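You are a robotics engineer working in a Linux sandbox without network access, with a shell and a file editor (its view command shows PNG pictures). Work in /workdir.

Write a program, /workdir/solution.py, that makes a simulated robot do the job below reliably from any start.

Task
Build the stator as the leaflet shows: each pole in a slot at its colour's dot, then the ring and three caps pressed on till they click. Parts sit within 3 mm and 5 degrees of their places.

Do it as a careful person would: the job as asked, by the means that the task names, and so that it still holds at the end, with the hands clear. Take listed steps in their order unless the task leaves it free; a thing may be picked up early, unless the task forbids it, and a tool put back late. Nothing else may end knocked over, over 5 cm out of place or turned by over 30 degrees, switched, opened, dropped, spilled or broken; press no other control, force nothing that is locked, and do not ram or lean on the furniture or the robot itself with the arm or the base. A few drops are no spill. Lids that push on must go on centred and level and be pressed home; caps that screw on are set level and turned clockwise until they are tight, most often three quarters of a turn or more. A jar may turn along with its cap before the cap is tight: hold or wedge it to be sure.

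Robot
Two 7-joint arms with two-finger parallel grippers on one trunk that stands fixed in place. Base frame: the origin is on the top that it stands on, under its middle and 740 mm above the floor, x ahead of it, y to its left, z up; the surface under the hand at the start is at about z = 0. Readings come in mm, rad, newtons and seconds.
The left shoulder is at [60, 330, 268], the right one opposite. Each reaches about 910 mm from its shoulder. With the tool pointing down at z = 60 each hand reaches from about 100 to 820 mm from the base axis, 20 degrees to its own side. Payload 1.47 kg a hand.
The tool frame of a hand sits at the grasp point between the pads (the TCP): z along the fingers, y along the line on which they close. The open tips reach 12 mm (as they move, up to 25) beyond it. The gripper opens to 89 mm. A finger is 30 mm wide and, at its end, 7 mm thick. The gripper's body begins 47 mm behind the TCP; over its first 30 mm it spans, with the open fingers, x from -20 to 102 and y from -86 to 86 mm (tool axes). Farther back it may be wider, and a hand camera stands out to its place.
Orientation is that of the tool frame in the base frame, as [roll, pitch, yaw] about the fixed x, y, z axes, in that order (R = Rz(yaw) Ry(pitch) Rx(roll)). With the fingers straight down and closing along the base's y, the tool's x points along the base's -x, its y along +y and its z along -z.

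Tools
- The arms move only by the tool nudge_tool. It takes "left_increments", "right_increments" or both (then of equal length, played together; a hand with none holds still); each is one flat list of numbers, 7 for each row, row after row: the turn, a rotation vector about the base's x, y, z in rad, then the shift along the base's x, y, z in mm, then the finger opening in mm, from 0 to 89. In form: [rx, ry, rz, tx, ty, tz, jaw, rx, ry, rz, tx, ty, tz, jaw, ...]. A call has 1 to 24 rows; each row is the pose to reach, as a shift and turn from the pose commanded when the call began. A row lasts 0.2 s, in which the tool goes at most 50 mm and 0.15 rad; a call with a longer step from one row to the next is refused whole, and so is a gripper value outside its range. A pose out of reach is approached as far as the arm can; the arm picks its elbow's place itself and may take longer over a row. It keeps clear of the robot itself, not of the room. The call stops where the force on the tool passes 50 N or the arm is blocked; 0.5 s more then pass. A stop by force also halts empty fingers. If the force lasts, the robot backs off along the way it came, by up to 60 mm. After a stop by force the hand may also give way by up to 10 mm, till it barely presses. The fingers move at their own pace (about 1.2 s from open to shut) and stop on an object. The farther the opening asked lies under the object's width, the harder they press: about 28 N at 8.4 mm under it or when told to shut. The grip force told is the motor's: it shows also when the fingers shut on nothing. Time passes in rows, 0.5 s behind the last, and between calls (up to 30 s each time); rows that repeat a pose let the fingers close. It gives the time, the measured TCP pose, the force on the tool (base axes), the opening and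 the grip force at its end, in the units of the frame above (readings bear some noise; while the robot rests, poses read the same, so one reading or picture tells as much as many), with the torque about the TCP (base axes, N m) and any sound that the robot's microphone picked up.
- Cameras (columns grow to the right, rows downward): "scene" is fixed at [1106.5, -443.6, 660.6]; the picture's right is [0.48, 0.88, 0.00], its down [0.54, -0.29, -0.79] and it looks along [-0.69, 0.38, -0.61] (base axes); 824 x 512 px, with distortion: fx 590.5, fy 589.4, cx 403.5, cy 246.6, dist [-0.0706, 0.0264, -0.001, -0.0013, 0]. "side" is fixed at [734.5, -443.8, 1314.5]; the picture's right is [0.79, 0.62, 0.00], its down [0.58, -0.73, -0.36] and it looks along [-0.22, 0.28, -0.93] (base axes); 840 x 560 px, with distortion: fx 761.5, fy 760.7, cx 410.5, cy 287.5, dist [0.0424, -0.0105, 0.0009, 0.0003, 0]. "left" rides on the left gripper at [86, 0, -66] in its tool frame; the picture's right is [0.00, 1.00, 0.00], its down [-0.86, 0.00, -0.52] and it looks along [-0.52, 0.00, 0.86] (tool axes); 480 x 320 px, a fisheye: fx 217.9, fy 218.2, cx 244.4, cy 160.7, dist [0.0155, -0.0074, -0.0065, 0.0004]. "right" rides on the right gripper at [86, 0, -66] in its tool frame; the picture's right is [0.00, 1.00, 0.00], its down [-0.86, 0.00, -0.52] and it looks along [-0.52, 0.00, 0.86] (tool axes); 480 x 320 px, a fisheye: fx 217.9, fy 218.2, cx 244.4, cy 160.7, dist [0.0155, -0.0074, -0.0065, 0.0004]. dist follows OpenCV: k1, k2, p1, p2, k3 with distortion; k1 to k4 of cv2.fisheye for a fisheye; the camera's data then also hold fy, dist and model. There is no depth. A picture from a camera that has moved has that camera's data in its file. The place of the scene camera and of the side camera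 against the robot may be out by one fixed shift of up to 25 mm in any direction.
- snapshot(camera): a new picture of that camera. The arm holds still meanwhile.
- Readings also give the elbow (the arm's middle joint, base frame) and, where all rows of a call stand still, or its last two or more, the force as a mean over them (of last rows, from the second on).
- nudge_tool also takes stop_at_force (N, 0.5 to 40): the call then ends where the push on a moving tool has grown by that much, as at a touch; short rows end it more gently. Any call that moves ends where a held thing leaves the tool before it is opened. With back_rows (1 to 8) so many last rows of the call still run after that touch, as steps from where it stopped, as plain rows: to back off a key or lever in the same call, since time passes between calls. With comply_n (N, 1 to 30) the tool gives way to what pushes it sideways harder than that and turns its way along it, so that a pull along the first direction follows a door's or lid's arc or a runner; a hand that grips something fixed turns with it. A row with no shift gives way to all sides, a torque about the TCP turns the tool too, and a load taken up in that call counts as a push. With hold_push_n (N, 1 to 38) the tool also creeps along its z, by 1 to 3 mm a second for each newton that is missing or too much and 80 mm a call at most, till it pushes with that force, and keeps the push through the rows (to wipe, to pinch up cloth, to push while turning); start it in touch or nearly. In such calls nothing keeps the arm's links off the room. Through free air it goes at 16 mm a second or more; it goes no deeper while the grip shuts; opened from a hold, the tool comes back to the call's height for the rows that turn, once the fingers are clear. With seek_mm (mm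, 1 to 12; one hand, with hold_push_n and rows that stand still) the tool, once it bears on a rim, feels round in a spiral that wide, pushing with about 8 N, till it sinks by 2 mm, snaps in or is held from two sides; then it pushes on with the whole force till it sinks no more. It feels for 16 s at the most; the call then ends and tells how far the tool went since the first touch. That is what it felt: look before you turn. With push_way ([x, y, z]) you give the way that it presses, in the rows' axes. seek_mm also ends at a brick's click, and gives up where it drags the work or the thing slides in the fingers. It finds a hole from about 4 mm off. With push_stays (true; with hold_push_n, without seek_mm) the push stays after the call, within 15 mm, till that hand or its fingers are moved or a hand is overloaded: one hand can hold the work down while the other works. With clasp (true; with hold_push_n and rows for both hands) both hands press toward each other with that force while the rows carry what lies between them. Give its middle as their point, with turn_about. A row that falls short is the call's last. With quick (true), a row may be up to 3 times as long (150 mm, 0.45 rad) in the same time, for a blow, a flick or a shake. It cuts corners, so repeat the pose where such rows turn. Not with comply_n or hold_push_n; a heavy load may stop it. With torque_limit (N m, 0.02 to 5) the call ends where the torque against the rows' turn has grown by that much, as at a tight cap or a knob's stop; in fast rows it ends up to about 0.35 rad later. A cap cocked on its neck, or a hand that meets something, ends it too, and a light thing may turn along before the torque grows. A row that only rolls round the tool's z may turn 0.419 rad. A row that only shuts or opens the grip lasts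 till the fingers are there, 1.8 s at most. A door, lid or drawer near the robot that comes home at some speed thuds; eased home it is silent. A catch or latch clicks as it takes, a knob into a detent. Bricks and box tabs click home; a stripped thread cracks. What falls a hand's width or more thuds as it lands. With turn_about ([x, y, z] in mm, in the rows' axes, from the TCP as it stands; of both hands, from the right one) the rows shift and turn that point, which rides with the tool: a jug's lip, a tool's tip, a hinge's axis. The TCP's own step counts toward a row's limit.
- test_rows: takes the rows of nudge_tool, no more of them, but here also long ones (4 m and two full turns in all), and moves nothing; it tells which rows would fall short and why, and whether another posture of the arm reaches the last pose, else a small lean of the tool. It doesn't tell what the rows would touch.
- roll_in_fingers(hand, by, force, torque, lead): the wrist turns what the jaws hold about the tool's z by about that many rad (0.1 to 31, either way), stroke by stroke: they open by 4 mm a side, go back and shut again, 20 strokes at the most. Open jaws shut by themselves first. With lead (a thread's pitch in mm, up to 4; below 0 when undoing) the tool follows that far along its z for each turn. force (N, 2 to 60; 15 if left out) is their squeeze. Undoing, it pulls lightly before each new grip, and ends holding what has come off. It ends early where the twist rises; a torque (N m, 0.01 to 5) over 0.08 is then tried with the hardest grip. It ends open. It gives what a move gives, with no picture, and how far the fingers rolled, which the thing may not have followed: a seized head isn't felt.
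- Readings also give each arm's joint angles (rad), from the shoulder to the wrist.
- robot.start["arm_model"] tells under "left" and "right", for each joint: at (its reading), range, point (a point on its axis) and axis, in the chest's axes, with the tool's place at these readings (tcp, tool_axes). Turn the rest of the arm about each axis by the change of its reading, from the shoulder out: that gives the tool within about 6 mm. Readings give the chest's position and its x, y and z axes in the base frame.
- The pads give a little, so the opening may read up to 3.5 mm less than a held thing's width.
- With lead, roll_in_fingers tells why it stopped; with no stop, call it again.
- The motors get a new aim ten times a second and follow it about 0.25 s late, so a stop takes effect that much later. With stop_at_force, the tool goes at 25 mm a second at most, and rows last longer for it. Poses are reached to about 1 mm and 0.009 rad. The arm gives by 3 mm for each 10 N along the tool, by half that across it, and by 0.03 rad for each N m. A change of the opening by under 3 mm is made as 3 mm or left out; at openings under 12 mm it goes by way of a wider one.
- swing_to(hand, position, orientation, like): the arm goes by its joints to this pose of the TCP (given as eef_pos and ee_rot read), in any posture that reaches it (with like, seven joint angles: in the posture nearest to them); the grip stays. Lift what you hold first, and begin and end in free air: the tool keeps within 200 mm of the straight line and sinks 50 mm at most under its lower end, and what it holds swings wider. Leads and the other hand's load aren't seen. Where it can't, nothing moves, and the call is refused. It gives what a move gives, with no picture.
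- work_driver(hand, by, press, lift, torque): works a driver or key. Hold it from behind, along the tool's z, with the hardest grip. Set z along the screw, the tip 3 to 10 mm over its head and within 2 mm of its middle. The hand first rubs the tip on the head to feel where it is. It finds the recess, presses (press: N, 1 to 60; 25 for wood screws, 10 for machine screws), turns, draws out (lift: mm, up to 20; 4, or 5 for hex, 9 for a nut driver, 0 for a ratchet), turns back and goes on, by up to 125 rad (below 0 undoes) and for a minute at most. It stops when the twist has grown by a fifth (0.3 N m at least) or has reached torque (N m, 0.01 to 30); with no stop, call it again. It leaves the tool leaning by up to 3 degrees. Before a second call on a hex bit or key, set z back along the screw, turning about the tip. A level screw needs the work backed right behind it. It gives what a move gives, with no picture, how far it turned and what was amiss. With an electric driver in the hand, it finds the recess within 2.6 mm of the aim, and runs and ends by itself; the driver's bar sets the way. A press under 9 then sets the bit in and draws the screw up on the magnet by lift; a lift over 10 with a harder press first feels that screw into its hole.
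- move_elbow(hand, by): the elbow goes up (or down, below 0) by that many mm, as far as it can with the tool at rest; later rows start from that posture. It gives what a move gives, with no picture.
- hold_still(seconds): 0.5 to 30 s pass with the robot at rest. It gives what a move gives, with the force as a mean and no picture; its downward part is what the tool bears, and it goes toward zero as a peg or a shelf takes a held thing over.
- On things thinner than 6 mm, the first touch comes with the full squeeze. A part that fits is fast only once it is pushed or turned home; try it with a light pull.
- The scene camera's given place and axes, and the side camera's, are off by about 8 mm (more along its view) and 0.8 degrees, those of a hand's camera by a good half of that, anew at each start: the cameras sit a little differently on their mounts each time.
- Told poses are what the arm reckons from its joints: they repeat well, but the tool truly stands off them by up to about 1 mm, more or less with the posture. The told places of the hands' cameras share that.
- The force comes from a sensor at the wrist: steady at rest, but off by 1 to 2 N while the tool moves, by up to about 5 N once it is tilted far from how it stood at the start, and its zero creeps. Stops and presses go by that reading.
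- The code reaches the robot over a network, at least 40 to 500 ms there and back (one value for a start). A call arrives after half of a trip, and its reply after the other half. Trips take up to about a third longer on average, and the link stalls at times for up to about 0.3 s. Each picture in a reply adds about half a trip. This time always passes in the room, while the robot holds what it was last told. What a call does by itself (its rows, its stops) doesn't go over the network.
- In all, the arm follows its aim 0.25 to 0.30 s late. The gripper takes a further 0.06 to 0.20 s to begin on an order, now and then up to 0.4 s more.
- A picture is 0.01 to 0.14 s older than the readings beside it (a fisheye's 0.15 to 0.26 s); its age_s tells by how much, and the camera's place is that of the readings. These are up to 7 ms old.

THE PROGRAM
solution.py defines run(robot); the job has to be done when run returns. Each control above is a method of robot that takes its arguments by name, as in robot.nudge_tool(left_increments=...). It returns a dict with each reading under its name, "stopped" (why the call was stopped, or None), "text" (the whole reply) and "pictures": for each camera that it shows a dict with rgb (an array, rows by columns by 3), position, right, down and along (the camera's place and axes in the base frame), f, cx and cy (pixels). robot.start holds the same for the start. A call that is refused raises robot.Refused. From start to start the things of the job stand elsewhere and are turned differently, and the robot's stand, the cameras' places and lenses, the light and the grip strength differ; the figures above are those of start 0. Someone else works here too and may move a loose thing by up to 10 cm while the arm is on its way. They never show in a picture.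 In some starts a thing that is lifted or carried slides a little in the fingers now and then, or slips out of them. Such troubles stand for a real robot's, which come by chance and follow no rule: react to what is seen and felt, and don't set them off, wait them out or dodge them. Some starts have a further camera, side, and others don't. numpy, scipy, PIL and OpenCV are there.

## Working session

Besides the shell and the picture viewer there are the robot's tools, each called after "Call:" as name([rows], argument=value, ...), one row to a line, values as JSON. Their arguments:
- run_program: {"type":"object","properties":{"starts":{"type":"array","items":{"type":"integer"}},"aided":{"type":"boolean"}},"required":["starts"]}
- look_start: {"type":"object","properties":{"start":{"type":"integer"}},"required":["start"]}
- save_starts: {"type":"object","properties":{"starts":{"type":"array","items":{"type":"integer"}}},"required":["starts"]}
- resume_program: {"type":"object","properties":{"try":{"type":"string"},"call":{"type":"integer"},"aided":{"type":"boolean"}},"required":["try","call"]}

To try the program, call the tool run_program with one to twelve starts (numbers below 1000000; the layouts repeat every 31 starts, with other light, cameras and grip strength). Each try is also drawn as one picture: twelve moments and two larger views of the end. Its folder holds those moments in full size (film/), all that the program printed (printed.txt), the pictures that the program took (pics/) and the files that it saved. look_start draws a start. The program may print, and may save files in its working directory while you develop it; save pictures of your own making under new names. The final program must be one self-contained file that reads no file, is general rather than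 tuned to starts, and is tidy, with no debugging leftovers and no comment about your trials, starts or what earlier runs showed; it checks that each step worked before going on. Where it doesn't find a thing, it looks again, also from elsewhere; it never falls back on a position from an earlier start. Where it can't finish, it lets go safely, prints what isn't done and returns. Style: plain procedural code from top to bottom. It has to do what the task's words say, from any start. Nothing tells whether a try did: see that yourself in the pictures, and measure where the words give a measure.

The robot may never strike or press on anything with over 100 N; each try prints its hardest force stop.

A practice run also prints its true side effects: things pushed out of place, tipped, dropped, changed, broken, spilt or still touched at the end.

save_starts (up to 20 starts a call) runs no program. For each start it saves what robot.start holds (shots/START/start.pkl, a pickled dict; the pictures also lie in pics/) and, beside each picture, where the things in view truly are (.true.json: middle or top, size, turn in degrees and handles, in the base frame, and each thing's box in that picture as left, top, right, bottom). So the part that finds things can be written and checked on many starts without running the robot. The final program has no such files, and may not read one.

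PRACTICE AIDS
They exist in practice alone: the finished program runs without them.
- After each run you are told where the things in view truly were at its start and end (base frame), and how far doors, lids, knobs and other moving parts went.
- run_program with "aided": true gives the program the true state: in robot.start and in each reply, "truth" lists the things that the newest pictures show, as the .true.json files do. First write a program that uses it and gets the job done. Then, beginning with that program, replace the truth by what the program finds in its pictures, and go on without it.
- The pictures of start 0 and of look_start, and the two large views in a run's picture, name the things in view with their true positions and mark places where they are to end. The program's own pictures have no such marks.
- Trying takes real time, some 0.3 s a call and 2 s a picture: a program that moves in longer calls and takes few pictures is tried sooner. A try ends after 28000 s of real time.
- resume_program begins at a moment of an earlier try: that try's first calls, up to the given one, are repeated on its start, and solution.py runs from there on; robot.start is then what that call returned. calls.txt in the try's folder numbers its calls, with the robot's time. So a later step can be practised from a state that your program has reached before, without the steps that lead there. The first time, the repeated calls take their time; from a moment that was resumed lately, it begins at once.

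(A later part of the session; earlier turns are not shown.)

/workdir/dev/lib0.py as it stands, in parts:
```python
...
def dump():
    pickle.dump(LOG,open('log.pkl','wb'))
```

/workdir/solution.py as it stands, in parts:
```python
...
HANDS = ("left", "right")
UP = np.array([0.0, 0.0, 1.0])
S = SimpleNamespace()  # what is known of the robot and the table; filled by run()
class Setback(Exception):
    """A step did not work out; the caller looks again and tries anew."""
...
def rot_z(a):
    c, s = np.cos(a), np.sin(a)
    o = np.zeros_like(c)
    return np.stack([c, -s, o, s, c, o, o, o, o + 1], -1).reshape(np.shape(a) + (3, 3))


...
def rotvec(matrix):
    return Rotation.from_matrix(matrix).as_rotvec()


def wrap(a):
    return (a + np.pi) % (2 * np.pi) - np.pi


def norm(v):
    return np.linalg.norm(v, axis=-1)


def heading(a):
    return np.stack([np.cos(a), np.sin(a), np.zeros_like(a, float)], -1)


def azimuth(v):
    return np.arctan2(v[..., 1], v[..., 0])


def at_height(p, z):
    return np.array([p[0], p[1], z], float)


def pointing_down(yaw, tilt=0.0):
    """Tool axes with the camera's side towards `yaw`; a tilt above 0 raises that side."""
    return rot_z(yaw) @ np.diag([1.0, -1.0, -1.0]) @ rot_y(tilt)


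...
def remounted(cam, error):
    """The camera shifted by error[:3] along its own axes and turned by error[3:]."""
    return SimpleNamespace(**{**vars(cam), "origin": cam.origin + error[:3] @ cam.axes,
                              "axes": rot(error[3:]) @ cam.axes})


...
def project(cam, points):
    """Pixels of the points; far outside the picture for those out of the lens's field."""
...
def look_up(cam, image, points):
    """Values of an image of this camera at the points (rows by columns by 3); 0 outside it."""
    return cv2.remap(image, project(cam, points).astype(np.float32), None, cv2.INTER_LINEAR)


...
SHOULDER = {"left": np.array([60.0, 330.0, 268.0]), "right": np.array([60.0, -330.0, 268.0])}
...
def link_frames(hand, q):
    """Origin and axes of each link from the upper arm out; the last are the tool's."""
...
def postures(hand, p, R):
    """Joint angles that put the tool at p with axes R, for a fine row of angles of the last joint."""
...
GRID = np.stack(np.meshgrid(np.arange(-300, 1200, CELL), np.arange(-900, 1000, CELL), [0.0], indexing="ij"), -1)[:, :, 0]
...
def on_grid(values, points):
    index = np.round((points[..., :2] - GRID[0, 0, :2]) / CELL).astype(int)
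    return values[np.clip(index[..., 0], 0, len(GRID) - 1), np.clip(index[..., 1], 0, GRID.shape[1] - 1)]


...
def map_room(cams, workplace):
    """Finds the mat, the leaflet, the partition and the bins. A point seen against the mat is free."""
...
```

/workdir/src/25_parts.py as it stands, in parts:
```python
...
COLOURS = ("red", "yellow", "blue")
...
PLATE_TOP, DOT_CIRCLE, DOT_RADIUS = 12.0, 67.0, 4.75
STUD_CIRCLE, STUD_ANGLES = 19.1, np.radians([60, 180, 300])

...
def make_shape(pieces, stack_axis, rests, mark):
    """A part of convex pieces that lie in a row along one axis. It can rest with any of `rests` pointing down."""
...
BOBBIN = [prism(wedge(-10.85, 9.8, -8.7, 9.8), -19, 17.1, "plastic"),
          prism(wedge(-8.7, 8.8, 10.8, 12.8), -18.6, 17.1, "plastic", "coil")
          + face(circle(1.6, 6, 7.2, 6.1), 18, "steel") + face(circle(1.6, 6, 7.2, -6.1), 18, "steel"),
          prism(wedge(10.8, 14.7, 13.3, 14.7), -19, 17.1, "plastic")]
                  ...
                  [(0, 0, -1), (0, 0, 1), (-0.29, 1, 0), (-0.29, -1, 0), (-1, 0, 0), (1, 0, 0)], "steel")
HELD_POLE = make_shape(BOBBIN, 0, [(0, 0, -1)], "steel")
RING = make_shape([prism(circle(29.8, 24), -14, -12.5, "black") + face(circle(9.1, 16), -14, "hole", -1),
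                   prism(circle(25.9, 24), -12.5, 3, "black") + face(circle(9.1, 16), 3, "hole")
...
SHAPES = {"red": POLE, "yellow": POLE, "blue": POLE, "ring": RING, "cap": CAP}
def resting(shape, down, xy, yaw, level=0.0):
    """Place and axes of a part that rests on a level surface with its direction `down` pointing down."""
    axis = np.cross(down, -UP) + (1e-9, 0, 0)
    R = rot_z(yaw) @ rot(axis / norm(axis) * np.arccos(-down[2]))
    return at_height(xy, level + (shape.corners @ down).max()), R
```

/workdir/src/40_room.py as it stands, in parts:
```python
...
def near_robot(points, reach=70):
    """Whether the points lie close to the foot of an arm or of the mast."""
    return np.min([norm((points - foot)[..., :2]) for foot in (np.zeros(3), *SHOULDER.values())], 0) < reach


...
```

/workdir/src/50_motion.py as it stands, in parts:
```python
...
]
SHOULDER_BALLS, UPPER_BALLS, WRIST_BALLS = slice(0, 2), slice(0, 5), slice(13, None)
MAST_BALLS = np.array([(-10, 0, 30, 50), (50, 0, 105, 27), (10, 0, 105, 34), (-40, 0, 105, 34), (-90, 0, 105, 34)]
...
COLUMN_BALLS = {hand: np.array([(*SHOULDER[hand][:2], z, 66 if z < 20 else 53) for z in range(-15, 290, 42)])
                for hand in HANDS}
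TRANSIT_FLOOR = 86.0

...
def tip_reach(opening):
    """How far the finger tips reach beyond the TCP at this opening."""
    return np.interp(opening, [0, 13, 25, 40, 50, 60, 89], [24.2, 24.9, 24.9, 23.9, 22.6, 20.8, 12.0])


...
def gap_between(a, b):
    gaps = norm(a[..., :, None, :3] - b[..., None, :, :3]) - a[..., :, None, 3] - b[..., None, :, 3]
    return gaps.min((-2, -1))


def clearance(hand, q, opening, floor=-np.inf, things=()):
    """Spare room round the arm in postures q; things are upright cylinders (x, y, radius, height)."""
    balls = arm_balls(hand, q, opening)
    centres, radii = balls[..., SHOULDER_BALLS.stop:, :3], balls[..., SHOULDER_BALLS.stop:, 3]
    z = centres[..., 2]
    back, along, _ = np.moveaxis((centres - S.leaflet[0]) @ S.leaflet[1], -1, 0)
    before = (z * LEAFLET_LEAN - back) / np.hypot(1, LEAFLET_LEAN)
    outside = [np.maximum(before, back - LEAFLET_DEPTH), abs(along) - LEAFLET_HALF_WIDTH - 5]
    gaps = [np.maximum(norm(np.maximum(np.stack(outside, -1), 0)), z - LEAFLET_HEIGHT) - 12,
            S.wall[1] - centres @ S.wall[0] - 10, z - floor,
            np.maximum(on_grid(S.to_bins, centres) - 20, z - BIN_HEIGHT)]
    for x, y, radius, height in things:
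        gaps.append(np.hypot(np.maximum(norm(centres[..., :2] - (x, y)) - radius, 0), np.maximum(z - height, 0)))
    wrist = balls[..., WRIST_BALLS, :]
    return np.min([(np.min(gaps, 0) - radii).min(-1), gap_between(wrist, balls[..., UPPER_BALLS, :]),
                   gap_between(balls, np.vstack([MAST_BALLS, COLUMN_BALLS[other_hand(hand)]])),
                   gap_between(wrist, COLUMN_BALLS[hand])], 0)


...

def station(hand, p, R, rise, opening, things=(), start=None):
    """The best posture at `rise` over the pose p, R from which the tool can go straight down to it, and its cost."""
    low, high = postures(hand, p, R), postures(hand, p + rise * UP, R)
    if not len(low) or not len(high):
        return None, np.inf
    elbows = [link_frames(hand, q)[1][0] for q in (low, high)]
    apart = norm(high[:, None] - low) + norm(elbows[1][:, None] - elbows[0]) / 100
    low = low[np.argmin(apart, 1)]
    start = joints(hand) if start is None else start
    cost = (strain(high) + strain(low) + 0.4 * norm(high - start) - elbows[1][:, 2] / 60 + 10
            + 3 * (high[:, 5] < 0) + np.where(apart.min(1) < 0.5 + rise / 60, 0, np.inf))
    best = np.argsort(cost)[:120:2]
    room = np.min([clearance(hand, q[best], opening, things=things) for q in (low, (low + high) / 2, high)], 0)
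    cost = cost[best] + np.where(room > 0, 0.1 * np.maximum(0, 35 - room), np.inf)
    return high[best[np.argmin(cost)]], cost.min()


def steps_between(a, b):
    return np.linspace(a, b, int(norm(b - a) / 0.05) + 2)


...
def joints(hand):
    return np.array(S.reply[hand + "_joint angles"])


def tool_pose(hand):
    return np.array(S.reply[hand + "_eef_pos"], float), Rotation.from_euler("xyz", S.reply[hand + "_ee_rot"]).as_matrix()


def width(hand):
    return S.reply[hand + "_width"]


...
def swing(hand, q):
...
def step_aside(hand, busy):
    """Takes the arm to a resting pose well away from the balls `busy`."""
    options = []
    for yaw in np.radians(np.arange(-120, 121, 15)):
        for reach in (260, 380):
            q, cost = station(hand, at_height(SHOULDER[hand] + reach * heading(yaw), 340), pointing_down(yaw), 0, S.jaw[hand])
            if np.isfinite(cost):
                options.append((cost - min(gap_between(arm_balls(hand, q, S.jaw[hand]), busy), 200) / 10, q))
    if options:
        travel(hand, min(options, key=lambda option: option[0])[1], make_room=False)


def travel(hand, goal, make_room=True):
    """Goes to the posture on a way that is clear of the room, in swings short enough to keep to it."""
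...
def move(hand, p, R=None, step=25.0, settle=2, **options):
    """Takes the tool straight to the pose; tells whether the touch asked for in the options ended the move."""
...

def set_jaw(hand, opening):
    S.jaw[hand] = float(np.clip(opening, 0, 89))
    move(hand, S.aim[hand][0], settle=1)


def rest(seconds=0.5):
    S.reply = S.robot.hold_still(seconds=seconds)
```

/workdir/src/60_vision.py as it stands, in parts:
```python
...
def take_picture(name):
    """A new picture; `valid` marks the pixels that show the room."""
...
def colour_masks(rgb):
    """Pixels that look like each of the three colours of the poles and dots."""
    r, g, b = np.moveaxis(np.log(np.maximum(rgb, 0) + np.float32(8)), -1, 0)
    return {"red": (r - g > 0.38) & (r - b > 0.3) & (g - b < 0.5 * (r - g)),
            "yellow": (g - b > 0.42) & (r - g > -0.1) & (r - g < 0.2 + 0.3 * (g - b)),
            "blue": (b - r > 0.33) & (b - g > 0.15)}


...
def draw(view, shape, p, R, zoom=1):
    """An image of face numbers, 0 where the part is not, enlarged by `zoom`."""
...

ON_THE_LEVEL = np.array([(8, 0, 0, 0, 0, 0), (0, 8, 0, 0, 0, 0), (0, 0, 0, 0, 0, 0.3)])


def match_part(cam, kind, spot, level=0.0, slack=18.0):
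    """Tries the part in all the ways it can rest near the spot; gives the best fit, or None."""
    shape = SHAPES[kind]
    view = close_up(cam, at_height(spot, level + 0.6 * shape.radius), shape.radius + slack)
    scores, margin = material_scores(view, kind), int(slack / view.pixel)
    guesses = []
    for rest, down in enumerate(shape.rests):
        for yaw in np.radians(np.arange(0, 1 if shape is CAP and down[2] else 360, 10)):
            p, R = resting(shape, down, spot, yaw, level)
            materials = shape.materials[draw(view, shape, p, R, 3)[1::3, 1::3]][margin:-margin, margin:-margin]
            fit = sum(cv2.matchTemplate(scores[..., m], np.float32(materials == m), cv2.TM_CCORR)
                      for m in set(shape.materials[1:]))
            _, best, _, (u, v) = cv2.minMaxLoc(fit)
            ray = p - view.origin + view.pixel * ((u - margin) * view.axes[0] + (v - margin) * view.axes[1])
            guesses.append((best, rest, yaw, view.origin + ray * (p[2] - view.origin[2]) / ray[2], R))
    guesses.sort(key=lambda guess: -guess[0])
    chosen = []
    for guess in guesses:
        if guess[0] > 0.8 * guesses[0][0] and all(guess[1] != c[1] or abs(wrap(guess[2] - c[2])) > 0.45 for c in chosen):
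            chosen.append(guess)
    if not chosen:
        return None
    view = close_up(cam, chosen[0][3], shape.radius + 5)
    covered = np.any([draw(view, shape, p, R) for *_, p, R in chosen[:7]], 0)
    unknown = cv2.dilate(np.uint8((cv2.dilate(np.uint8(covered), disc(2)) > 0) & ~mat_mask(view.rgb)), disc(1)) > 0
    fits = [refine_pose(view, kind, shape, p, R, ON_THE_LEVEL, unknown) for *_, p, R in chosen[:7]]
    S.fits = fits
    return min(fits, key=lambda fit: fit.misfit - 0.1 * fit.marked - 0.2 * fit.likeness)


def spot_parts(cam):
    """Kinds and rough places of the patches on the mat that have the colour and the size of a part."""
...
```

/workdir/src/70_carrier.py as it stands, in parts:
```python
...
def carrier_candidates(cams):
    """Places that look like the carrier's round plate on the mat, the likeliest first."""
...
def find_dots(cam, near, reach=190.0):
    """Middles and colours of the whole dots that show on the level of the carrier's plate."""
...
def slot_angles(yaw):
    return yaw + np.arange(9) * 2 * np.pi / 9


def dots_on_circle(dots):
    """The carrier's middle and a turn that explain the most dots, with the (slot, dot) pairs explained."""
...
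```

View /workdir/view/a.png

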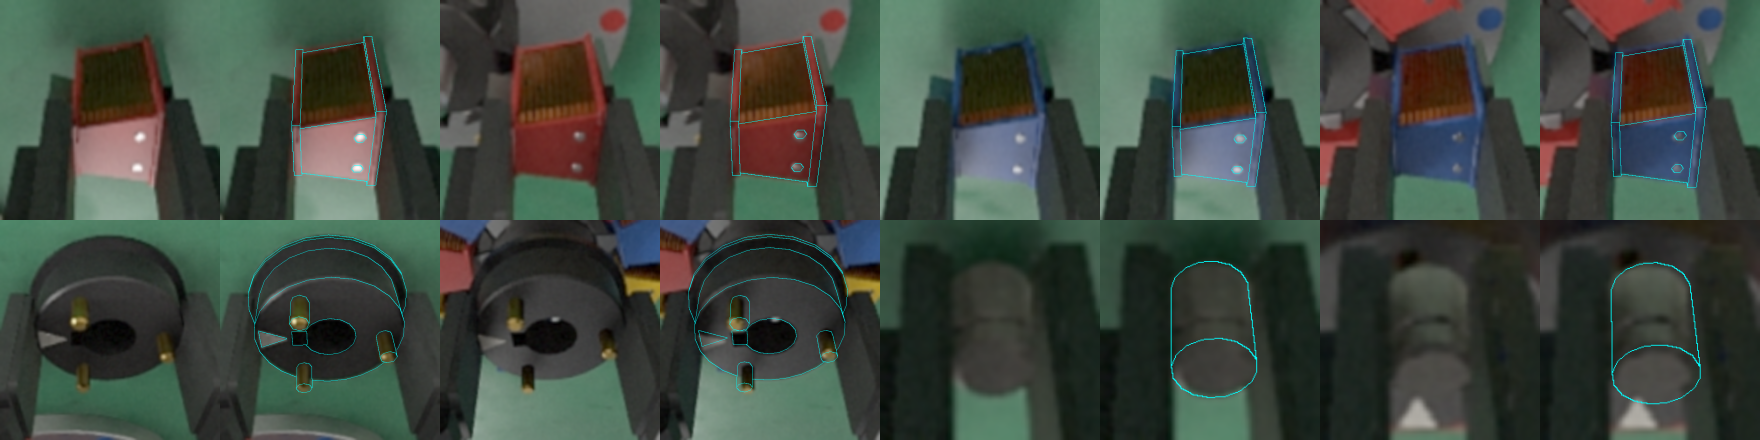

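```bash
cd /workdir; python - <<'E'
s=open('src/25_parts.py').read()
s=s.replace('''HELD_POLE = make_shape(BOBBIN, 0, [(0, 0, -1)], "steel")\n''','')
open('src/25_parts.py','w').write(s)

s=open('src/50_motion.py').read()
s=s.replace('''SHOULDER_BALLS, UPPER_BALLS, WRIST_BALLS = slice(0, 2), slice(0, 5), slice(13, None)''','''SHOULDER_BALLS, UPPER_BALLS, WRIST_BALLS, BODY_BALLS = slice(0, 2), slice(0, 5), slice(13, None), slice(2, 26)''')
s=s.replace('''                   gap_between(wrist, COLUMN_BALLS[hand])], 0)''','''                   gap_between(wrist, COLUMN_BALLS[hand]),
                   (balls[..., BODY_BALLS, 2] - balls[..., BODY_BALLS, 3]).min(-1)], 0)''')
s=s.replace('TRANSIT_FLOOR = 86.0','TRANSIT_FLOOR, HOVER = 86.0, 160.0')
s=s.replace('''def station(hand, p, R, rise, opening, things=(), start=None):
    """The best posture at `rise` over the pose p, R from which the tool can go straight down to it, and its cost."""
    low, high''','''def station(hand, p, R, opening, things=(), start=None):
    """The best posture over the pose p, R from which the tool can go straight down to it, and its cost."""
    rise = max(HOVER - p[2], 0)
    low, high''')
s=s.replace('pointing_down(yaw), 0, S.jaw[hand])','pointing_down(yaw), S.jaw[hand])')
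s=s.replace('''def set_jaw(''','''def move_exactly(hand, p, R):
    """Moves to the pose and takes out what the arm falls short by."""
    move(hand, p, R)
    for _ in range(3):
        rest()
        (at, axes), (aim, aimed_axes) = tool_pose(hand), S.aim[hand]
        if norm((at - p)[:2]) < 0.2 and norm(rotvec(R @ axes.T)) < 0.004:
            break
        move(hand, aim + p - at, R @ axes.T @ aimed_axes)


def rise_to(hand, z):
    p = S.aim[hand][0]
    if p[2] < z - 1:
        move(hand, at_height(p, z))


def set_jaw(''')
open('src/50_motion.py','w').write(s)

s=open('src/60_vision.py').read()
s=s.replace('''def match_part(cam, kind, spot, level=0.0, slack=18.0):
    """Tries the part in all the ways it can rest near the spot; gives the best fit, or None."""
''','''def match_part(cam, kind, spot, like=None, level=0.0, slack=18.0):
    """Tries the part near the spot in all the ways it can rest, or in those close to the axes `like`; gives the best fit."""
''')
s=s.replace('''            materials = shape.materials[draw(''','''            if like is not None and turn_between(kind, R, like) > 0.3:
                continue
            materials = shape.materials[draw(''')
s=s.replace('''    S.fits = fits
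    return min(fits, key=lambda fit: fit.misfit - 0.1 * fit.marked - 0.2 * fit.likeness)
''','''    best = min(fits, key=lambda fit: fit.misfit - 0.1 * fit.marked - 0.2 * fit.likeness - 0.02 * fit.R[2, 2])
    return best if best.likeness > 0.5 and best.misfit < 0.75 else None
''')
s=s.replace('''ON_THE_LEVEL = ''','''def turn_between(kind, a, b):
    """The angle between two sets of axes of a part; a cap's turn about its own axis does not count."""
    return np.arccos(np.clip(a[:, 2] @ b[:, 2], -1, 1)) if kind == "cap" else norm(rotvec(a @ b.T))


ON_THE_LEVEL = ''')
open('src/60_vision.py','w').write(s)
E
cat >> src/70_carrier.py <<'E'


def sight_carrier(cam, reach):
    """The slots whose dots show in the picture and the dots' pixels; notes the carrier's rough pose."""
    dots = find_dots(cam, S.centre, reach)
    centre, yaw, pairs = dots_on_circle(dots) if len(dots) > 2 else (None, None, [])
    if len(pairs) < 3:
        return None
    slots = np.array([slot for slot, _ in pairs])
    colours = np.array([COLOURS.index(colour) for _, (_, colour) in pairs])
    # The numbering that agrees with the colours seen so far and turns the carrier least.
    agreement = [(S.dot_colours[(slots - k) % 9, colours] > 0).sum() - abs(wrap(angle - S.yaw)) / 10
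                 for k, angle in enumerate(slot_angles(yaw))]
    first = np.argmax(agreement)
    S.centre, S.yaw, slots = at_height(centre, 0), slot_angles(yaw)[first], (slots - first) % 9
    S.dot_colours[slots, colours] += 1
    return slots, project(cam, np.array([middle for _, (middle, _) in pairs]))


def dot_misses(cam, sighting, pose):
    slots, pixels = sighting
    return (project(cam, at_height(pose, PLATE_TOP) + DOT_CIRCLE * heading(slot_angles(pose[2])[slots])) - pixels).ravel() / 0.3


def locate_carrier(cam):
    """Measures the carrier's place and turn from its dots; tells whether they showed."""
    sighting = sight_carrier(cam, 100) or sight_carrier(cam, 220)
    if sighting:
        pose = least_squares(lambda x: dot_misses(cam, sighting, x), [*S.centre[:2], S.yaw], loss="soft_l1").x
        S.centre, S.yaw = at_height(pose, 0), pose[2]
    return bool(sighting)


def viewpoint(hands, spot, height):
    """A hand and a posture for looking down at the spot; each call gives a somewhat different one."""
    options = []
    for hand in hands:
        for yaw in np.radians(np.arange(0, 360, 40)) + S.random.random():
            for offset in (0, 60, 130, 220):
                q, cost = station(hand, at_height(spot + offset * heading(yaw), height), pointing_down(yaw), 89)
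                options.append((cost + offset / 12 + 2 * S.random.random(), hand, q))
                if np.isfinite(cost):
                    break
    cost, hand, q = min(options, key=lambda option: option[0])
    if not np.isfinite(cost):
        raise Setback("no hand gets a view of the place")
    return hand, q


def look_at(spot, hands=HANDS, height=HOVER):
    hand, q = viewpoint(hands, spot, height)
    set_jaw(hand, 89)
    travel(hand, q)
    return hand, take_picture(hand)


def calibrate(hand):
    """Finds how the hand's camera sits on its mount, from the dots as seen while the hand rolls and shifts."""
    cams = [look_at(S.centre, [hand], 190)[1]]
    home, (p, R) = joints(hand), S.aim[hand]
    for shift in ((45, 0, 0), (-25, 40, -45), (-25, -40, 0)):
        q = postures(hand, p + shift, R)
        if len(q) and norm(q - home).min() < 0.6 and clearance(hand, q[np.argmin(norm(q - home))], 89) > 0:
            move(hand, p + shift)
            cams.append(take_picture(hand))
    move(hand, p)
    for q7 in np.sign(home[6]) * np.array([2.4, 0.8, -0.8, -2.4]):
        q = np.r_[joints(hand)[:6], q7]
        if clearance(hand, steps_between(joints(hand), q), 89).min() > 0:
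            swing(hand, q)
            cams.append(take_picture(hand))
    views = [(cam, sighting) for cam in cams for sighting in [sight_carrier(cam, 140)] if sighting]
    if len(views) < 4:
        raise Setback("the carrier's dots do not show")

    def misses(x):
        return np.concatenate([dot_misses(remounted(cam, x[:6]), sighting, x[6:]) for cam, sighting in views]
                              + [x[:6] / (5, 5, 5, 0.01, 0.01, 0.01)])

    result = least_squares(misses, np.r_[np.zeros(6), S.centre[:2], S.yaw], loss="soft_l1")
    if np.percentile(abs(result.fun), 80) > 2:
        raise Setback("the views of the carrier do not agree")
    S.mount[hand], S.centre, S.yaw = result.x[:6], at_height(result.x[6:], 0), result.x[8]
    return [remounted(cam, result.x[:6]) for cam, _ in views]


def key_scores(cam):
    """For each slot, how much the side of the shaft that faces it looks like the brass key."""
    brass = np.float32(colour_masks(cv2.GaussianBlur(np.float32(cam.rgb), (0, 0), 0.6))["yellow"])
    points = np.array([(r, side, z) for r in (9.5, 11) for side in (-1.5, 0, 1.5) for z in (52, 57, 62)])
    return look_up(cam, brass, S.centre + points @ np.swapaxes(rot_z(slot_angles(S.yaw)), 1, 2)).mean(1)
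E
cat > src/80_handling.py <<'E'
# ---------------------------------------------------------------- finding the loose parts

def note_parts(cam):
    """Adds what the picture shows to the list of loose parts, and gives what it shows."""
    spots = spot_parts(cam)
    for spot in spots:
        known = min((other for other in S.loose if other.kind == spot.kind),
                    key=lambda other: norm(other.p - spot.p), default=None)
        if known is None or norm(known.p - spot.p) > 18 + 0.035 * max(spot.distance, known.distance):
            known = SimpleNamespace(**vars(spot), trust=0.0)
            S.loose.append(known)
        known.trust += min(1, 300 / spot.distance)
        if spot.distance < known.distance + 50:
            known.p, known.distance = spot.p, spot.distance
    return spots


def forget(kind, p, reach=30.0):
    S.loose = [spot for spot in S.loose if spot.kind != kind or norm((spot.p - p)[:2]) > reach]


def expect(kind, p):
    """Makes this place the first one to look at for such a part."""
    forget(kind, p)
    S.loose.append(SimpleNamespace(kind=kind, p=at_height(p, 15), distance=400.0, trust=100.0))


def search_table(kind):
    """Looks over the mat with the fixed cameras, then from one place after another, till such a part shows."""
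    for name in S.fixed_cameras:
        note_parts(take_picture(name))
    places = [p for p in GRID[30::36, 18::36].reshape(-1, 3) if on_grid(S.mat_depth, p) > 20 and 150 < norm(p) < 900]
    for p in sorted(places, key=lambda p: norm(p - S.centre) + 150 * S.random.random()):
        if any(spot.kind == kind for spot in S.loose):
            return
        try:
            note_parts(look_at(p, height=230)[1])
        except Setback as setback:
            print(f"No look from there: {setback}.")


def obstacles(spots, part):
    """The stator and the other parts as upright cylinders."""
    return [(*S.centre[:2], radius, height) for radius, height in ((74, PLATE_TOP), (60, 50), (30, 84))] + [
        (*spot.p[:2], *{"cap": (7, 18), "ring": (30, 27)}.get(spot.kind, (19, 37)))
        for spot in spots if spot.distance < 400 and norm((spot.p - part.p)[:2]) > 20]


def find_part(kind):
    """Measures a loose part of this kind from close by."""
    for _ in range(12):
        if all(spot.kind != kind for spot in S.loose):
            search_table(kind)
        hint = max((spot for spot in S.loose if spot.kind == kind), key=lambda spot: spot.trust, default=None)
        if hint is None:
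            break
        place = hint.p
        forget(kind, place, 1.0)
        cam = look_at(place)[1]
        spots = note_parts(cam)
        near = [spot.p for spot in spots if spot.kind == kind and norm(spot.p - place) < 130]
        for p in sorted(near, key=lambda p: norm(p - place)) or [place]:
            part = match_part(cam, kind, p)
            if part:
                expect(kind, part.p)
                part.things = obstacles(spots, part)
                return part
            forget(kind, p)
    raise Setback("no such part shows on the mat")


# ---------------------------------------------------------------- gripping

def tool_for(hold, p, R):
    """The tool's pose when the part that it holds in this way has the pose p, R."""
    axes = R @ hold.R.T
    return p - axes @ hold.p, axes


def plan_grip(hand, part, R, middle, opening):
    """A grip with tool axes R that has the part's middle at this point of the tool frame."""
    hold = SimpleNamespace(kind=part.kind, p=np.array(middle, float), R=R.T @ part.R)
    q, cost = station(hand, *tool_for(hold, part.p, part.R), opening, part.things)
    return SimpleNamespace(hand=hand, hold=hold, opening=opening, q=q, cost=cost)


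def seat(kind, index):
    """Middle and direction of a fitted part."""
    if kind in COLOURS:
        angle = slot_angles(S.yaw)[index]
        return S.centre + POLE_CIRCLE * heading(angle) + POLE_SEAT * UP, angle
    angle = slot_angles(S.yaw)[S.key]
    if kind == "ring":
        return S.centre + RING_SEAT * UP, angle
    angle += STUD_ANGLES[index]
    return S.centre + STUD_CIRCLE * heading(angle) + CAP_SEAT * UP, angle


def plan_fitting(part, places, known=None):
    """The easiest way to take an upright part straight to one of the places, or None."""
    kind, known, best = part.kind, {} if known is None else known, None
    if kind in COLOURS:  # by the top of the bobbin's two flanges
        ways = [(side * np.pi / 2, (0, -1.15 * side, 37.5), 44, [side * np.pi / 2]) for side in (-1, 1)]
    elif kind == "ring":
        ways = [(turn, (0, 0, 17.3), 80, [turn]) for turn in np.radians(np.arange(0, 360, 45))]
    else:  # the fingers must pass between the other caps
        ways = [(turn, (0, 0, 21), 36, [0, np.pi]) for turn in np.radians(np.arange(0, 360, 45))]
    for hand in S.calibrated:
        for turn, middle, opening, fitting_turns in ways:
            grip = plan_grip(hand, part, pointing_down(azimuth(part.R[:, 0]) + turn), middle, opening)
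            for index in places if grip.cost < EASY else []:
                for fitting_turn in fitting_turns:
                    if (hand, index, fitting_turn) not in known:
                        p, angle = seat(kind, index)
                        known[hand, index, fitting_turn] = station(hand, p + middle[2] * UP, pointing_down(angle + fitting_turn),
                                                                   opening, start=grip.q)[1]
                    cost = grip.cost + known[hand, index, fitting_turn]
                    if cost < (best.cost if best else 2 * EASY):
                        best = SimpleNamespace(**{**vars(grip), "cost": cost}, index=index, turn=fitting_turn)
    return best


def pick_up(grip, part):
    """Goes down to the part, measuring it again on the way, and lifts it."""
    hand, hold = grip.hand, grip.hold
    set_jaw(hand, 89)
    travel(hand, grip.q)
    for opening, over in ((grip.opening, 45), (grip.opening, 0)):
        cam = take_picture(hand)
        seen = match_part(cam, part.kind, part.p, like=part.R)
        if seen is None or norm(seen.p - part.p) > 12:
            raise Setback("the part is no longer where it was")
        part = seen
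        p, R = tool_for(hold, part.p, part.R)
        S.jaw[hand] = opening
        if over:
            move(hand, p + over * UP, R)
    move_exactly(hand, p + (part.p[2] + 6) * UP * (part.kind not in COLOURS) + 8 * UP, R)
    aim = S.aim[hand][0] - (tool_pose(hand)[0][2] - p[2]) * UP
    if move(hand, aim, step=4, stop_at_force=5) and tool_pose(hand)[0][2] > p[2] + 2.5:
        raise Setback("the fingers met something on the way down")
    rest()
    p, R = tool_pose(hand)
    set_jaw(hand, 0)
    if width(hand) < 8:
        raise Setback("the fingers shut on nothing")
    # The pads centre the part between them; along them it stays where it was.
    middle = (part.p - p) @ R
    S.held[hand] = SimpleNamespace(kind=part.kind, p=np.array([middle[0], hold.p[1], middle[2]]), R=hold.R, width=width(hand))
    forget(part.kind, part.p)
    rise_to(hand, HOVER)


def free_places(things):
    """Open spots on the mat within easy reach, in no particular order."""
    points = GRID[::4, ::4].reshape(-1, 3)
    taken = np.array([thing[:2] for thing in things] + [spot.p[:2] for spot in S.loose])
    good = ((on_grid(S.mat_depth, points) > 45) & (norm(points[:, None, :2] - taken).min(1) > 75) & ~near_robot(points, 180)
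            & (norm(points - S.centre) > 150) & (norm(points - S.centre) < 420) & (points[:, 0] > 150))
    return S.random.permutation(points[good])


def plan_setting_down(hand, hold, tilt, places, things, start=None):
    """A pose in which the hand can leave the part on the mat, best one from which it can then be fitted."""
    shape, known, best = SHAPES[hold.kind], {}, SimpleNamespace(cost=np.inf)
    for count, spot in enumerate(free_places(things)[:250]):
        R = pointing_down(S.random.uniform(-np.pi, np.pi), tilt)
        axes = R @ hold.R
        p = at_height(spot, -(shape.corners @ axes[2]).min()) - R @ hold.p
        q, cost = station(hand, p, R, 70, things, start)
        if cost < best.cost:
            if axes[2, 2] > 0.8:
                left = SimpleNamespace(kind=hold.kind, things=things)
                left.p, left.R = resting(shape, -UP, spot, azimuth(axes[:, 0] + np.cross(axes[:, 1], UP)))
                after = plan_fitting(left, places, known)
                cost += after.cost if after else 3 * EASY + norm(spot - S.centre) / 30
            else:
                cost += norm(spot - (430, 0, 0)) / 30
            if cost < best.cost:
                best = SimpleNamespace(cost=cost, q=q, p=p, R=R, spot=spot)
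        if count > 60 and best.cost < 2 * EASY:
            break
    return best


def set_down(hand, target):
    """Lowers the held part till it touches the mat, and lets go."""
    hold = S.held[hand]
    travel(hand, target.q)
    move(hand, target.p + 14 * UP, target.R, stop_at_force=8)
    move(hand, target.p - 3 * UP, step=2, stop_at_force=2.5)
    S.held[hand] = None
    expect(hold.kind, target.spot)
    set_jaw(hand, hold.width + 24)
    rise_to(hand, HOVER)


def deepest_hold(part, R, tilts):
    """Where in the tool frame the part's middle lies deepest between the pads with the finger tips off the mat."""
    shape, axes = SHAPES[part.kind], R.T @ part.R
    along, depth = np.meshgrid(np.arange(-12, 12.1), np.arange(0, 12.1, 0.5))
    score = np.minimum(15 - abs(along), depth) - 0.02 * abs(along)
    for tilt, spare in zip(tilts, (1.2, 0.0)):
        height = -(shape.corners @ (pointing_down(0, tilt) @ axes)[2]).min()
        score[15 * abs(np.sin(tilt)) + along * np.sin(tilt) + depth * np.cos(tilt) > height - spare] = -np.inf
    best = np.argmax(score)
    return (along.flat[best], 0, tip_reach(np.ptp(shape.corners @ axes[1])) - depth.flat[best]), score.flat[best]


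def rearrange(part, places):
    """Moves a part that cannot be fitted from where it is: to a better place, and a quarter turn towards upright."""
    quarters = np.arange(4) * np.pi / 2
    if part.R[2, 2] > 0.7:
        yaws = azimuth(part.R[:, 0]) + (quarters if part.kind in COLOURS else np.arange(12) * np.pi / 6)
        ways = [(yaw, (tilt, tilt)) for yaw in yaws for tilt in (0, 0.35, 0.6, 0.87)]
    else:
        turns = [(-0.26, 0.96), (-0.14, 1.04)]
        if part.R[2, 2] < -0.7:
            ways = [(yaw, tilts[::sense]) for yaw in azimuth(part.R[:, 0]) + quarters for tilts in turns for sense in (1, -1)]
        else:
            ways = [(azimuth(sense * part.R[:, 2]), tilts[::sense]) for tilts in turns for sense in (1, -1)]
    grips = []
    for yaw, tilts in ways:
        R = pointing_down(yaw, tilts[0])
        middle, depth = deepest_hold(part, R, tilts)
        across = np.ptp(SHAPES[part.kind].corners @ part.R.T @ R[:, 1])
        for hand in HANDS if depth > 1 else []:
            grip = plan_grip(hand, part, R, middle, min(across + 26, 89))
            grip.tilt = tilts[1]
            grip.cost += (3 * tilts[0] ** 2 + 6 / depth + 4 * (hand not in S.calibrated)
                          + 3 * (part.kind in COLOURS) * abs(grip.hold.R[1, 1]))
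            grips.append(grip)
    plans = [(grip, plan_setting_down(grip.hand, grip.hold, grip.tilt, places, part.things, grip.q))
             for grip in sorted(grips, key=lambda grip: grip.cost)[:4] if np.isfinite(grip.cost)]
    grip, target = min(plans, key=lambda plan: plan[0].cost + plan[1].cost, default=(None, None))
    if grip is None or not np.isfinite(target.cost):
        raise Setback("no hand can take the part where it lies")
    pick_up(grip, part)
    set_down(grip.hand, target)
E
cat > src/90_job.py <<'E'
# ---------------------------------------------------------------- fitting

def fitting_pose(grip):
    """The tool's pose when the held part sits in its place."""
    p, angle = seat(grip.hold.kind, grip.index)
    R = pointing_down(angle + grip.turn)
    return p - R @ S.held[grip.hand].p, R


def line_up(grip, gap):
    """Brings the held part over its place, `gap` higher than it will sit, measuring the carrier on the way."""
    hand = grip.hand
    for _ in range(3):
        p, R = fitting_pose(grip)
        q, cost = station(hand, p, R, S.held[hand].width)
        if not np.isfinite(cost):
            raise Setback("the place is out of this hand's reach")
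        travel(hand, q)
        if not locate_carrier(take_picture(hand)):
            raise Setback("the carrier's dots do not show")
        if norm(fitting_pose(grip)[0] - p) < 15:
            break
    p, R = fitting_pose(grip)
    move(hand, p + (gap + 6) * UP, R)
    locate_carrier(take_picture(hand))


def feel_in(grip, gap, entered, offsets, force):
    """Lowers the part gently at one small offset after another till it gets within `entered` of its seat."""
    hand = grip.hand
    for out, across, turn in offsets:
        p, R = fitting_pose(grip)
        angle = seat(grip.hold.kind, grip.index)[1]
        move_exactly(hand, p + rot_z(angle) @ (out, across, gap), rot_z(turn) @ R)
        move(hand, S.aim[hand][0] - (gap + 2) * UP, step=2.5, stop_at_force=force)
        rest()
        if tool_pose(hand)[0][2] < p[2] + entered:
            return
        move(hand, at_height(S.aim[hand][0], p[2] + gap + 6), step=5)
        locate_carrier(take_picture(hand))
    raise Setback("the part does not go in")


def press(hand, force):
    """Pushes straight down for a moment; tells whether something clicked."""
    rows = [0, 0, 0, 0, 0, 0, S.jaw[hand]] * 12
    reply = S.robot.nudge_tool(**{hand + "_increments": rows}, hold_push_n=force)
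    S.reply, S.aim[hand] = reply, tool_pose(hand)
    return "click" in reply["text"]


def fit_pole(grip):
    hand = grip.hand
    line_up(grip, 33)
    feel_in(grip, 33, 12, POLE_OFFSETS, 6)
    p, R = fitting_pose(grip)
    move(hand, S.aim[hand][0] + UP)
    S.held[hand] = None
    set_jaw(hand, 29)
    rise_to(hand, 92)
    set_jaw(hand, 0)
    middle, angle = seat(grip.hold.kind, grip.index)
    move(hand, at_height(middle - 2 * heading(angle), 88), R)
    move(hand, at_height(S.aim[hand][0], 70), step=2, stop_at_force=6)
    rest()
    rise_to(hand, HOVER)


def fit_ring(grip):
    hand = grip.hand
    line_up(grip, 26)
    feel_in(grip, 26, 12, RING_OFFSETS, 5)
    press(hand, 25)
    S.held[hand] = None
    set_jaw(hand, 70)
    rise_to(hand, HOVER)


def fit_cap(grip):
    hand = grip.hand
    line_up(grip, 14)
    feel_in(grip, 14, 7, CAP_OFFSETS, 3)
    press(hand, 20)
    S.held[hand] = None
    set_jaw(hand, 22)
    rise_to(hand, HOVER)


def clear_hands(places):
    """Leaves both hands empty and above the table; what one still holds goes back on the mat."""
    for hand in HANDS:
        rest()
        hold, (p, R) = S.held[hand], tool_pose(hand)
        if hold and width(hand) < hold.width - 6:
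            S.held[hand] = None
            expect(hold.kind, p + R @ hold.p)
        rise_to(hand, HOVER)
        if S.held[hand]:
            tilt = np.arcsin(R[2, 0])
            target = plan_setting_down(hand, hold, tilt, places, obstacles([], hold))
            set_down(hand, target)


def install(kind, places):
    """Fits one part of this kind in one of the places; gives that place, or None."""
    for _ in range(14):
        try:
            clear_hands(places)
            part = find_part(kind)
            grip = plan_fitting(part, places) if part.R[2, 2] > 0.7 else None
            if grip is None:
                rearrange(part, places)
                continue
            pick_up(grip, part)
            {"ring": fit_ring, "cap": fit_cap}.get(kind, fit_pole)(grip)
            return grip.index
        except Setback as setback:
            print(f"{kind}: {setback}; trying again.")
    return None


# ---------------------------------------------------------------- the job

def survey():
    """Looks round with both hands from high up, maps the room, and finds the carrier and the parts."""
    cams = []
    for hand in HANDS:
        p, R = link_frames(hand, joints(hand))[-1]
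        q = postures(hand, at_height(p, 360), R)
        q = q[np.argmin(norm(q - joints(hand)))]
        for q7 in np.sign(q[6]) * np.array([2.4, 0.8, -0.8, -2.4]):
            swing(hand, np.r_[q[:6], q7])
            cams.append(take_picture(hand))
    fixed = [take_picture(name) for name in S.fixed_cameras]
    S.centre = carrier_candidates(cams + fixed)[0]
    map_room(cams, S.centre)
    close = []
    for hand in sorted(HANDS, key=lambda hand: norm(SHOULDER[hand] - S.centre)):
        for _ in range(3):
            try:
                close += calibrate(hand)
                S.calibrated.append(hand)
                break
            except Setback as setback:
                print(f"Measuring with the {hand} hand: {setback}.")
    S.key = int(np.argmax(sum(key_scores(cam) for cam in close)))
    for cam in cams + close:
        note_parts(cam)
    return close


def run(robot):
    S.robot, S.reply, S.random = robot, robot.start, np.random.default_rng(0)
    S.fixed_cameras = [name for name in robot.start["pictures"] if name not in HANDS]
    S.aim = {hand: tool_pose(hand) for hand in HANDS}
    S.jaw, S.held, S.mount = dict.fromkeys(HANDS, 89.0), dict.fromkeys(HANDS), dict.fromkeys(HANDS, np.zeros(6))
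    S.yaw, S.dot_colours, S.calibrated, S.loose = 0.0, np.zeros((9, 3)), [], []
    survey()
    colours = np.argmax(S.dot_colours, 1)
    steps = [(colour, list(np.flatnonzero(colours == k))) for k, colour in enumerate(COLOURS)]
    for kind, places in steps + [("ring", [0]), ("cap", [0, 1, 2])]:
        while places:
            index = install(kind, places)
            if index is None:
                print(f"Not done: {kind}.")
                return
            places.remove(index)
E
python - <<'E'
s=open('/workdir/src/25_parts.py').read()
s=s.replace('''STUD_CIRCLE, STUD_ANGLES =''','''POLE_CIRCLE, POLE_SEAT, RING_SEAT, CAP_SEAT = 41.4, 31.0, 56.5, 69.5
STUD_CIRCLE, STUD_ANGLES =''')
open('/workdir/src/25_parts.py','w').write(s)
s=open('/workdir/src/50_motion.py').read()
s=s.replace('TRANSIT_FLOOR, HOVER = 86.0, 160.0','TRANSIT_FLOOR, HOVER = 86.0, 160.0\nEASY = 12.0  # a posture that costs more than this is avoided')
open('/workdir/src/50_motion.py','w').write(s)
s=open('/workdir/src/90_job.py').read()
s=s.replace('''def fitting_pose(''','''POLE_OFFSETS = [(0, 0, 0), (0.5, 0, 0), (-0.5, 0, 0), (0, 0.6, 0), (0, -0.6, 0), (1.0, 0, 0)]
RING_OFFSETS = [(0, 0, 0), (0.8, 0, 0), (-0.8, 0, 0), (0, 0.8, 0), (0, -0.8, 0)]
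CAP_OFFSETS = [(0, 0, 0), (0.8, 0, 0), (-0.8, 0, 0), (0, 0.8, 0), (0, -0.8, 0)]


def fitting_pose(''',1)
open('/workdir/src/90_job.py','w').write(s)
E
cat > dev/trace.py <<'E'


# ---- development tracing
import pickle, time, zlib
np.set_printoptions(precision=1, suppress=True, linewidth=200)
LOG, OUT = [], []
class Spy:
    def __init__(s, r): s.r, s.n, s.start, s.Refused = r, 0, r.start, r.Refused
    def __getattr__(s, name):
        def call(**k):
            s.n += 1
            try: r = getattr(s.r, name)(**k)
            except s.r.Refused as e:
                say('REFUSED', name, e, np.round(k.get('like', 0), 2).tolist(), {h: joints(h).round(2).tolist() for h in HANDS}); raise
            if name == 'snapshot':
                pic = dict(r['pictures'][k['camera']]); pic['rgb'] = cv2.imencode('.png', pic['rgb'])[1]
                LOG.append(dict(n=s.n, cam=k['camera'], pic=pic, truth=r.get('truth'), mount=dict(S.mount), st={a: b for a, b in S.reply.items() if a not in ('pictures', 'truth')}))
                S.truth = r.get('truth') or []
            else:
                extra = [l for l in r['text'].split('\n') if l and not l.startswith(('left_', 'right_', 'chest', 'clock', 'right joints', 'left joints', 'stopped', 'stops so'))]
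                h = k.get('hand') or ('left' if 'left_increments' in k else 'right')
                if extra or r['stopped'] or 'hold_push_n' in k or 'stop_at_force' in k:
                    say('   .', name[:5], {a: b for a, b in k.items() if a in ('stop_at_force', 'hold_push_n', 'seek_mm')}, np.array(r[h + '_eef_pos']), r[h + '_contact_force'], r[h + '_width'], (r['stopped'] or '')[:60], extra)
            return r
        return call
def say(*a): OUT.append(f'{S.robot.n:4d} ' + ' '.join(map(str, a)))
def print(*a): say('PRINT', *a)
def short(t): return f"{t['name'][:4]}{[round(x) for x in t['centre']]}y{t['yaw']:.0f}t{t['tilt']}"
def nearest(p, word=''):
    ts = [t for t in getattr(S, 'truth', []) if word in t['name']]
    return short(min(ts, key=lambda t: norm(np.array(t['centre'][:2]) - p[:2]))) if ts else ''
def traced(name, after=None, before=None):
    f = globals()[name]
    def g(*a, **k):
        if before: say(name, before(*a, **k))
        r = f(*a, **k)
        if after: say(name, '->', after(r, *a, **k))
        return r
    globals()[name] = g
traced('match_part', lambda r, cam, kind, spot, **k: (f'{kind} {r.p} y{np.degrees(azimuth(r.R[:, 0])):.1f} up{r.R[2, 2]:.1f} mis{r.misfit:.2f} mk{r.marked:.1f} li{r.likeness:.2f}' if r else f'{kind} NONE at {spot}') + ' ' + nearest(spot))
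traced('locate_carrier', lambda r, cam: f'{r} {S.centre[:2].round(2).tolist()} {np.degrees(S.yaw):.2f} ' + nearest(S.centre, 'carrier'))
traced('calibrate', lambda r, hand: f'{hand} {len(r)} {S.mount[hand][:3]} {S.mount[hand][3:] * 1000} {S.centre} {np.degrees(S.yaw):.1f} ' + nearest(S.centre, 'carrier'))
traced('survey', lambda r: f'key {S.key} {np.degrees(slot_angles(S.yaw)[S.key]):.0f} {(sum(key_scores(c) for c in r) * 10).round()} colours {np.argmax(S.dot_colours, 1)} {S.dot_colours.max(1).min()} leaflet {S.leaflet[0]} loose {[(s.kind[:2], round(s.trust, 1)) for s in S.loose]}')
traced('plan_fitting') if 0 else None
traced('pick_up', lambda r, grip, part: f'held {S.held[grip.hand].p} w{S.held[grip.hand].width}', lambda grip, part: f'{grip.hand} cost {grip.cost:.1f} index {getattr(grip, "index", None)} tilt {np.degrees(np.arcsin((part.R @ grip.hold.R.T)[2, 0])):.0f}>{np.degrees(getattr(grip, "tilt", 0)):.0f} {grip.hold.p}')
traced('set_down', None, lambda hand, t: f'{hand} {t.spot} cost {t.cost:.1f}')
traced('search_table', None, lambda kind: kind)
traced('install', lambda r, kind, places: f'==== {kind} {r} clock {S.reply["clock"]}')
_run = run
def run(robot):
    import builtins, traceback
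    t0 = time.process_time()
    try: _run(Spy(robot))
    except Exception: OUT.append(traceback.format_exc())
    finally:
        pickle.dump(LOG, open('log.pkl', 'wb')); open('trace.txt', 'w').write('\n'.join(OUT) + '\n')
        builtins.print(f'calls {S.robot.n} pics {len(LOG)} cpu {time.process_time() - t0:.0f}', sum('PRINT' in l for l in OUT), 'prints;', OUT[-1][-200:])
E
cat > dev/build.sh <<'E'
#!/bin/bash
cd /workdir; python - "$@" <<'P'
import sys,glob
parts=[open(f).read().strip('\n') for f in sorted(glob.glob('src/*.py'))]
s='\n\n\n'.join(parts)+'\n'
for f in sys.argv[1:]: s+=open(f).read()
compile(s,'solution.py','exec');open('solution.py','w').write(s);print(len(s.split('\n')),'lines')
P
E
chmod +x dev/build.sh; dev/build.sh dev/trace.py; python -m pyflakes solution.py 2>&1 | head
```

```text
1400 lines
python3.13: No module named pyflakes
```

```bash
cd /workdir; python - <<'E'
s=open('src/80_handling.py').read()
a=s.index('    for opening, over in ((grip.opening, 45)');b=s.index('    aim = S.aim[hand][0] - (tool')
s=s[:a]+'''    S.jaw[hand] = grip.opening
    for going_down, over in ((move, 45), (move_exactly, part.p[2] + tip_reach(grip.opening) - hold.p[2] + 8)):
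        seen = match_part(take_picture(hand), part.kind, part.p, like=part.R)
        if seen is None or norm(seen.p - part.p) > 12:
            raise Setback("the part is no longer where it was")
        part = seen
        p, R = tool_for(hold, part.p, part.R)
        going_down(hand, p + over * UP, R)
'''+s[b:]
s=s.replace('''    set_jaw(hand, 89)
    travel(hand, grip.q)
    S.jaw[hand] = grip.opening
''','''    set_jaw(hand, max(grip.opening, 60))
    travel(hand, grip.q)
    S.jaw[hand] = grip.opening
''')
open('src/80_handling.py','w').write(s)
E
dev/build.sh dev/trace.py
```

```text
1397 lines
```

Call:
run_program(starts=[12], aided=true)

```text
start 12: the program ran to its end; ended at 2574 s after 1800 calls; force stops 0; side effects: none; picture: runs/011_start12/film.png
truly, at the start (base frame, mm): stator carrier middle [363.0, -256.0, 32.0], turned -129.0 degrees; red stator pole middle [187.0, -271.0, 19.0], turned -134.0 degrees; yellow stator pole middle [578.0, -397.0, 19.0], turned -99.0 degrees; blue stator pole middle [143.0, -125.0, 19.0], turned -82.0 degrees; red stator pole middle [504.0, -324.0, 19.0], turned -68.0 degrees; yellow stator pole middle [452.0, -121.0, 19.0], turned 124.0 degrees; blue stator pole middle [244.0, -455.0, 19.0], turned -55.0 degrees; red stator pole middle [211.0, -68.0, 19.0], turned 3.0 degrees; yellow stator pole middle [360.0, -62.0, 19.0], turned 121.0 degrees; blue stator pole middle [629.0, -285.0, 19.0], turned 114.0 degrees; connection ring middle [300.0, -113.0, 14.0], turned -49.0 degrees; masking cap middle [464.0, -523.0, 9.0], turned -113.0 degrees; masking cap middle [588.0, -499.0, 9.0], turned -11.0 degrees; masking cap middle [608.0, -334.0, 9.0], turned 62.0 degrees; stator leaflet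 middle [545.0, 27.0, 133.0], turned -37.0 degrees
truly, at the end (base frame, mm): stator carrier middle [364.0, -255.0, 32.0], turned -129.0 degrees; red stator pole middle [331.0, -229.0, 31.0], turned 142.0 degrees; yellow stator pole middle [386.0, -291.0, 31.0], turned -58.0 degrees; blue stator pole middle [332.0, -283.0, 31.0], turned -139.0 degrees; red stator pole middle [403.0, -240.0, 31.0], turned 22.0 degrees; yellow stator pole middle [384.0, -219.0, 31.0], turned 61.0 degrees; blue stator pole middle [403.0, -268.0, 31.0], turned -19.0 degrees; red stator pole middle [358.0, -297.0, 31.0], turned -98.0 degrees; yellow stator pole middle [323.0, -256.0, 31.0], turned -179.0 degrees; blue stator pole middle [356.0, -215.0, 31.0], turned 101.0 degrees; connection ring middle [364.0, -255.0, 57.0], turned -128.0 degrees; masking cap middle [367.0, -237.0, 70.0], turned 69.0 degrees; masking cap middle [379.0, -267.0, 70.0], turned -52.0 degrees; masking cap middle [346.0, -262.0, 70.0], turned -7.0 degrees; stator leaflet middle [545.0, 27.0, 133.0], turned -37.0 degrees
calls 1800 pics 205 cpu 261 22 prints; 1800 install -> ==== cap 0 clock 2573.8
```

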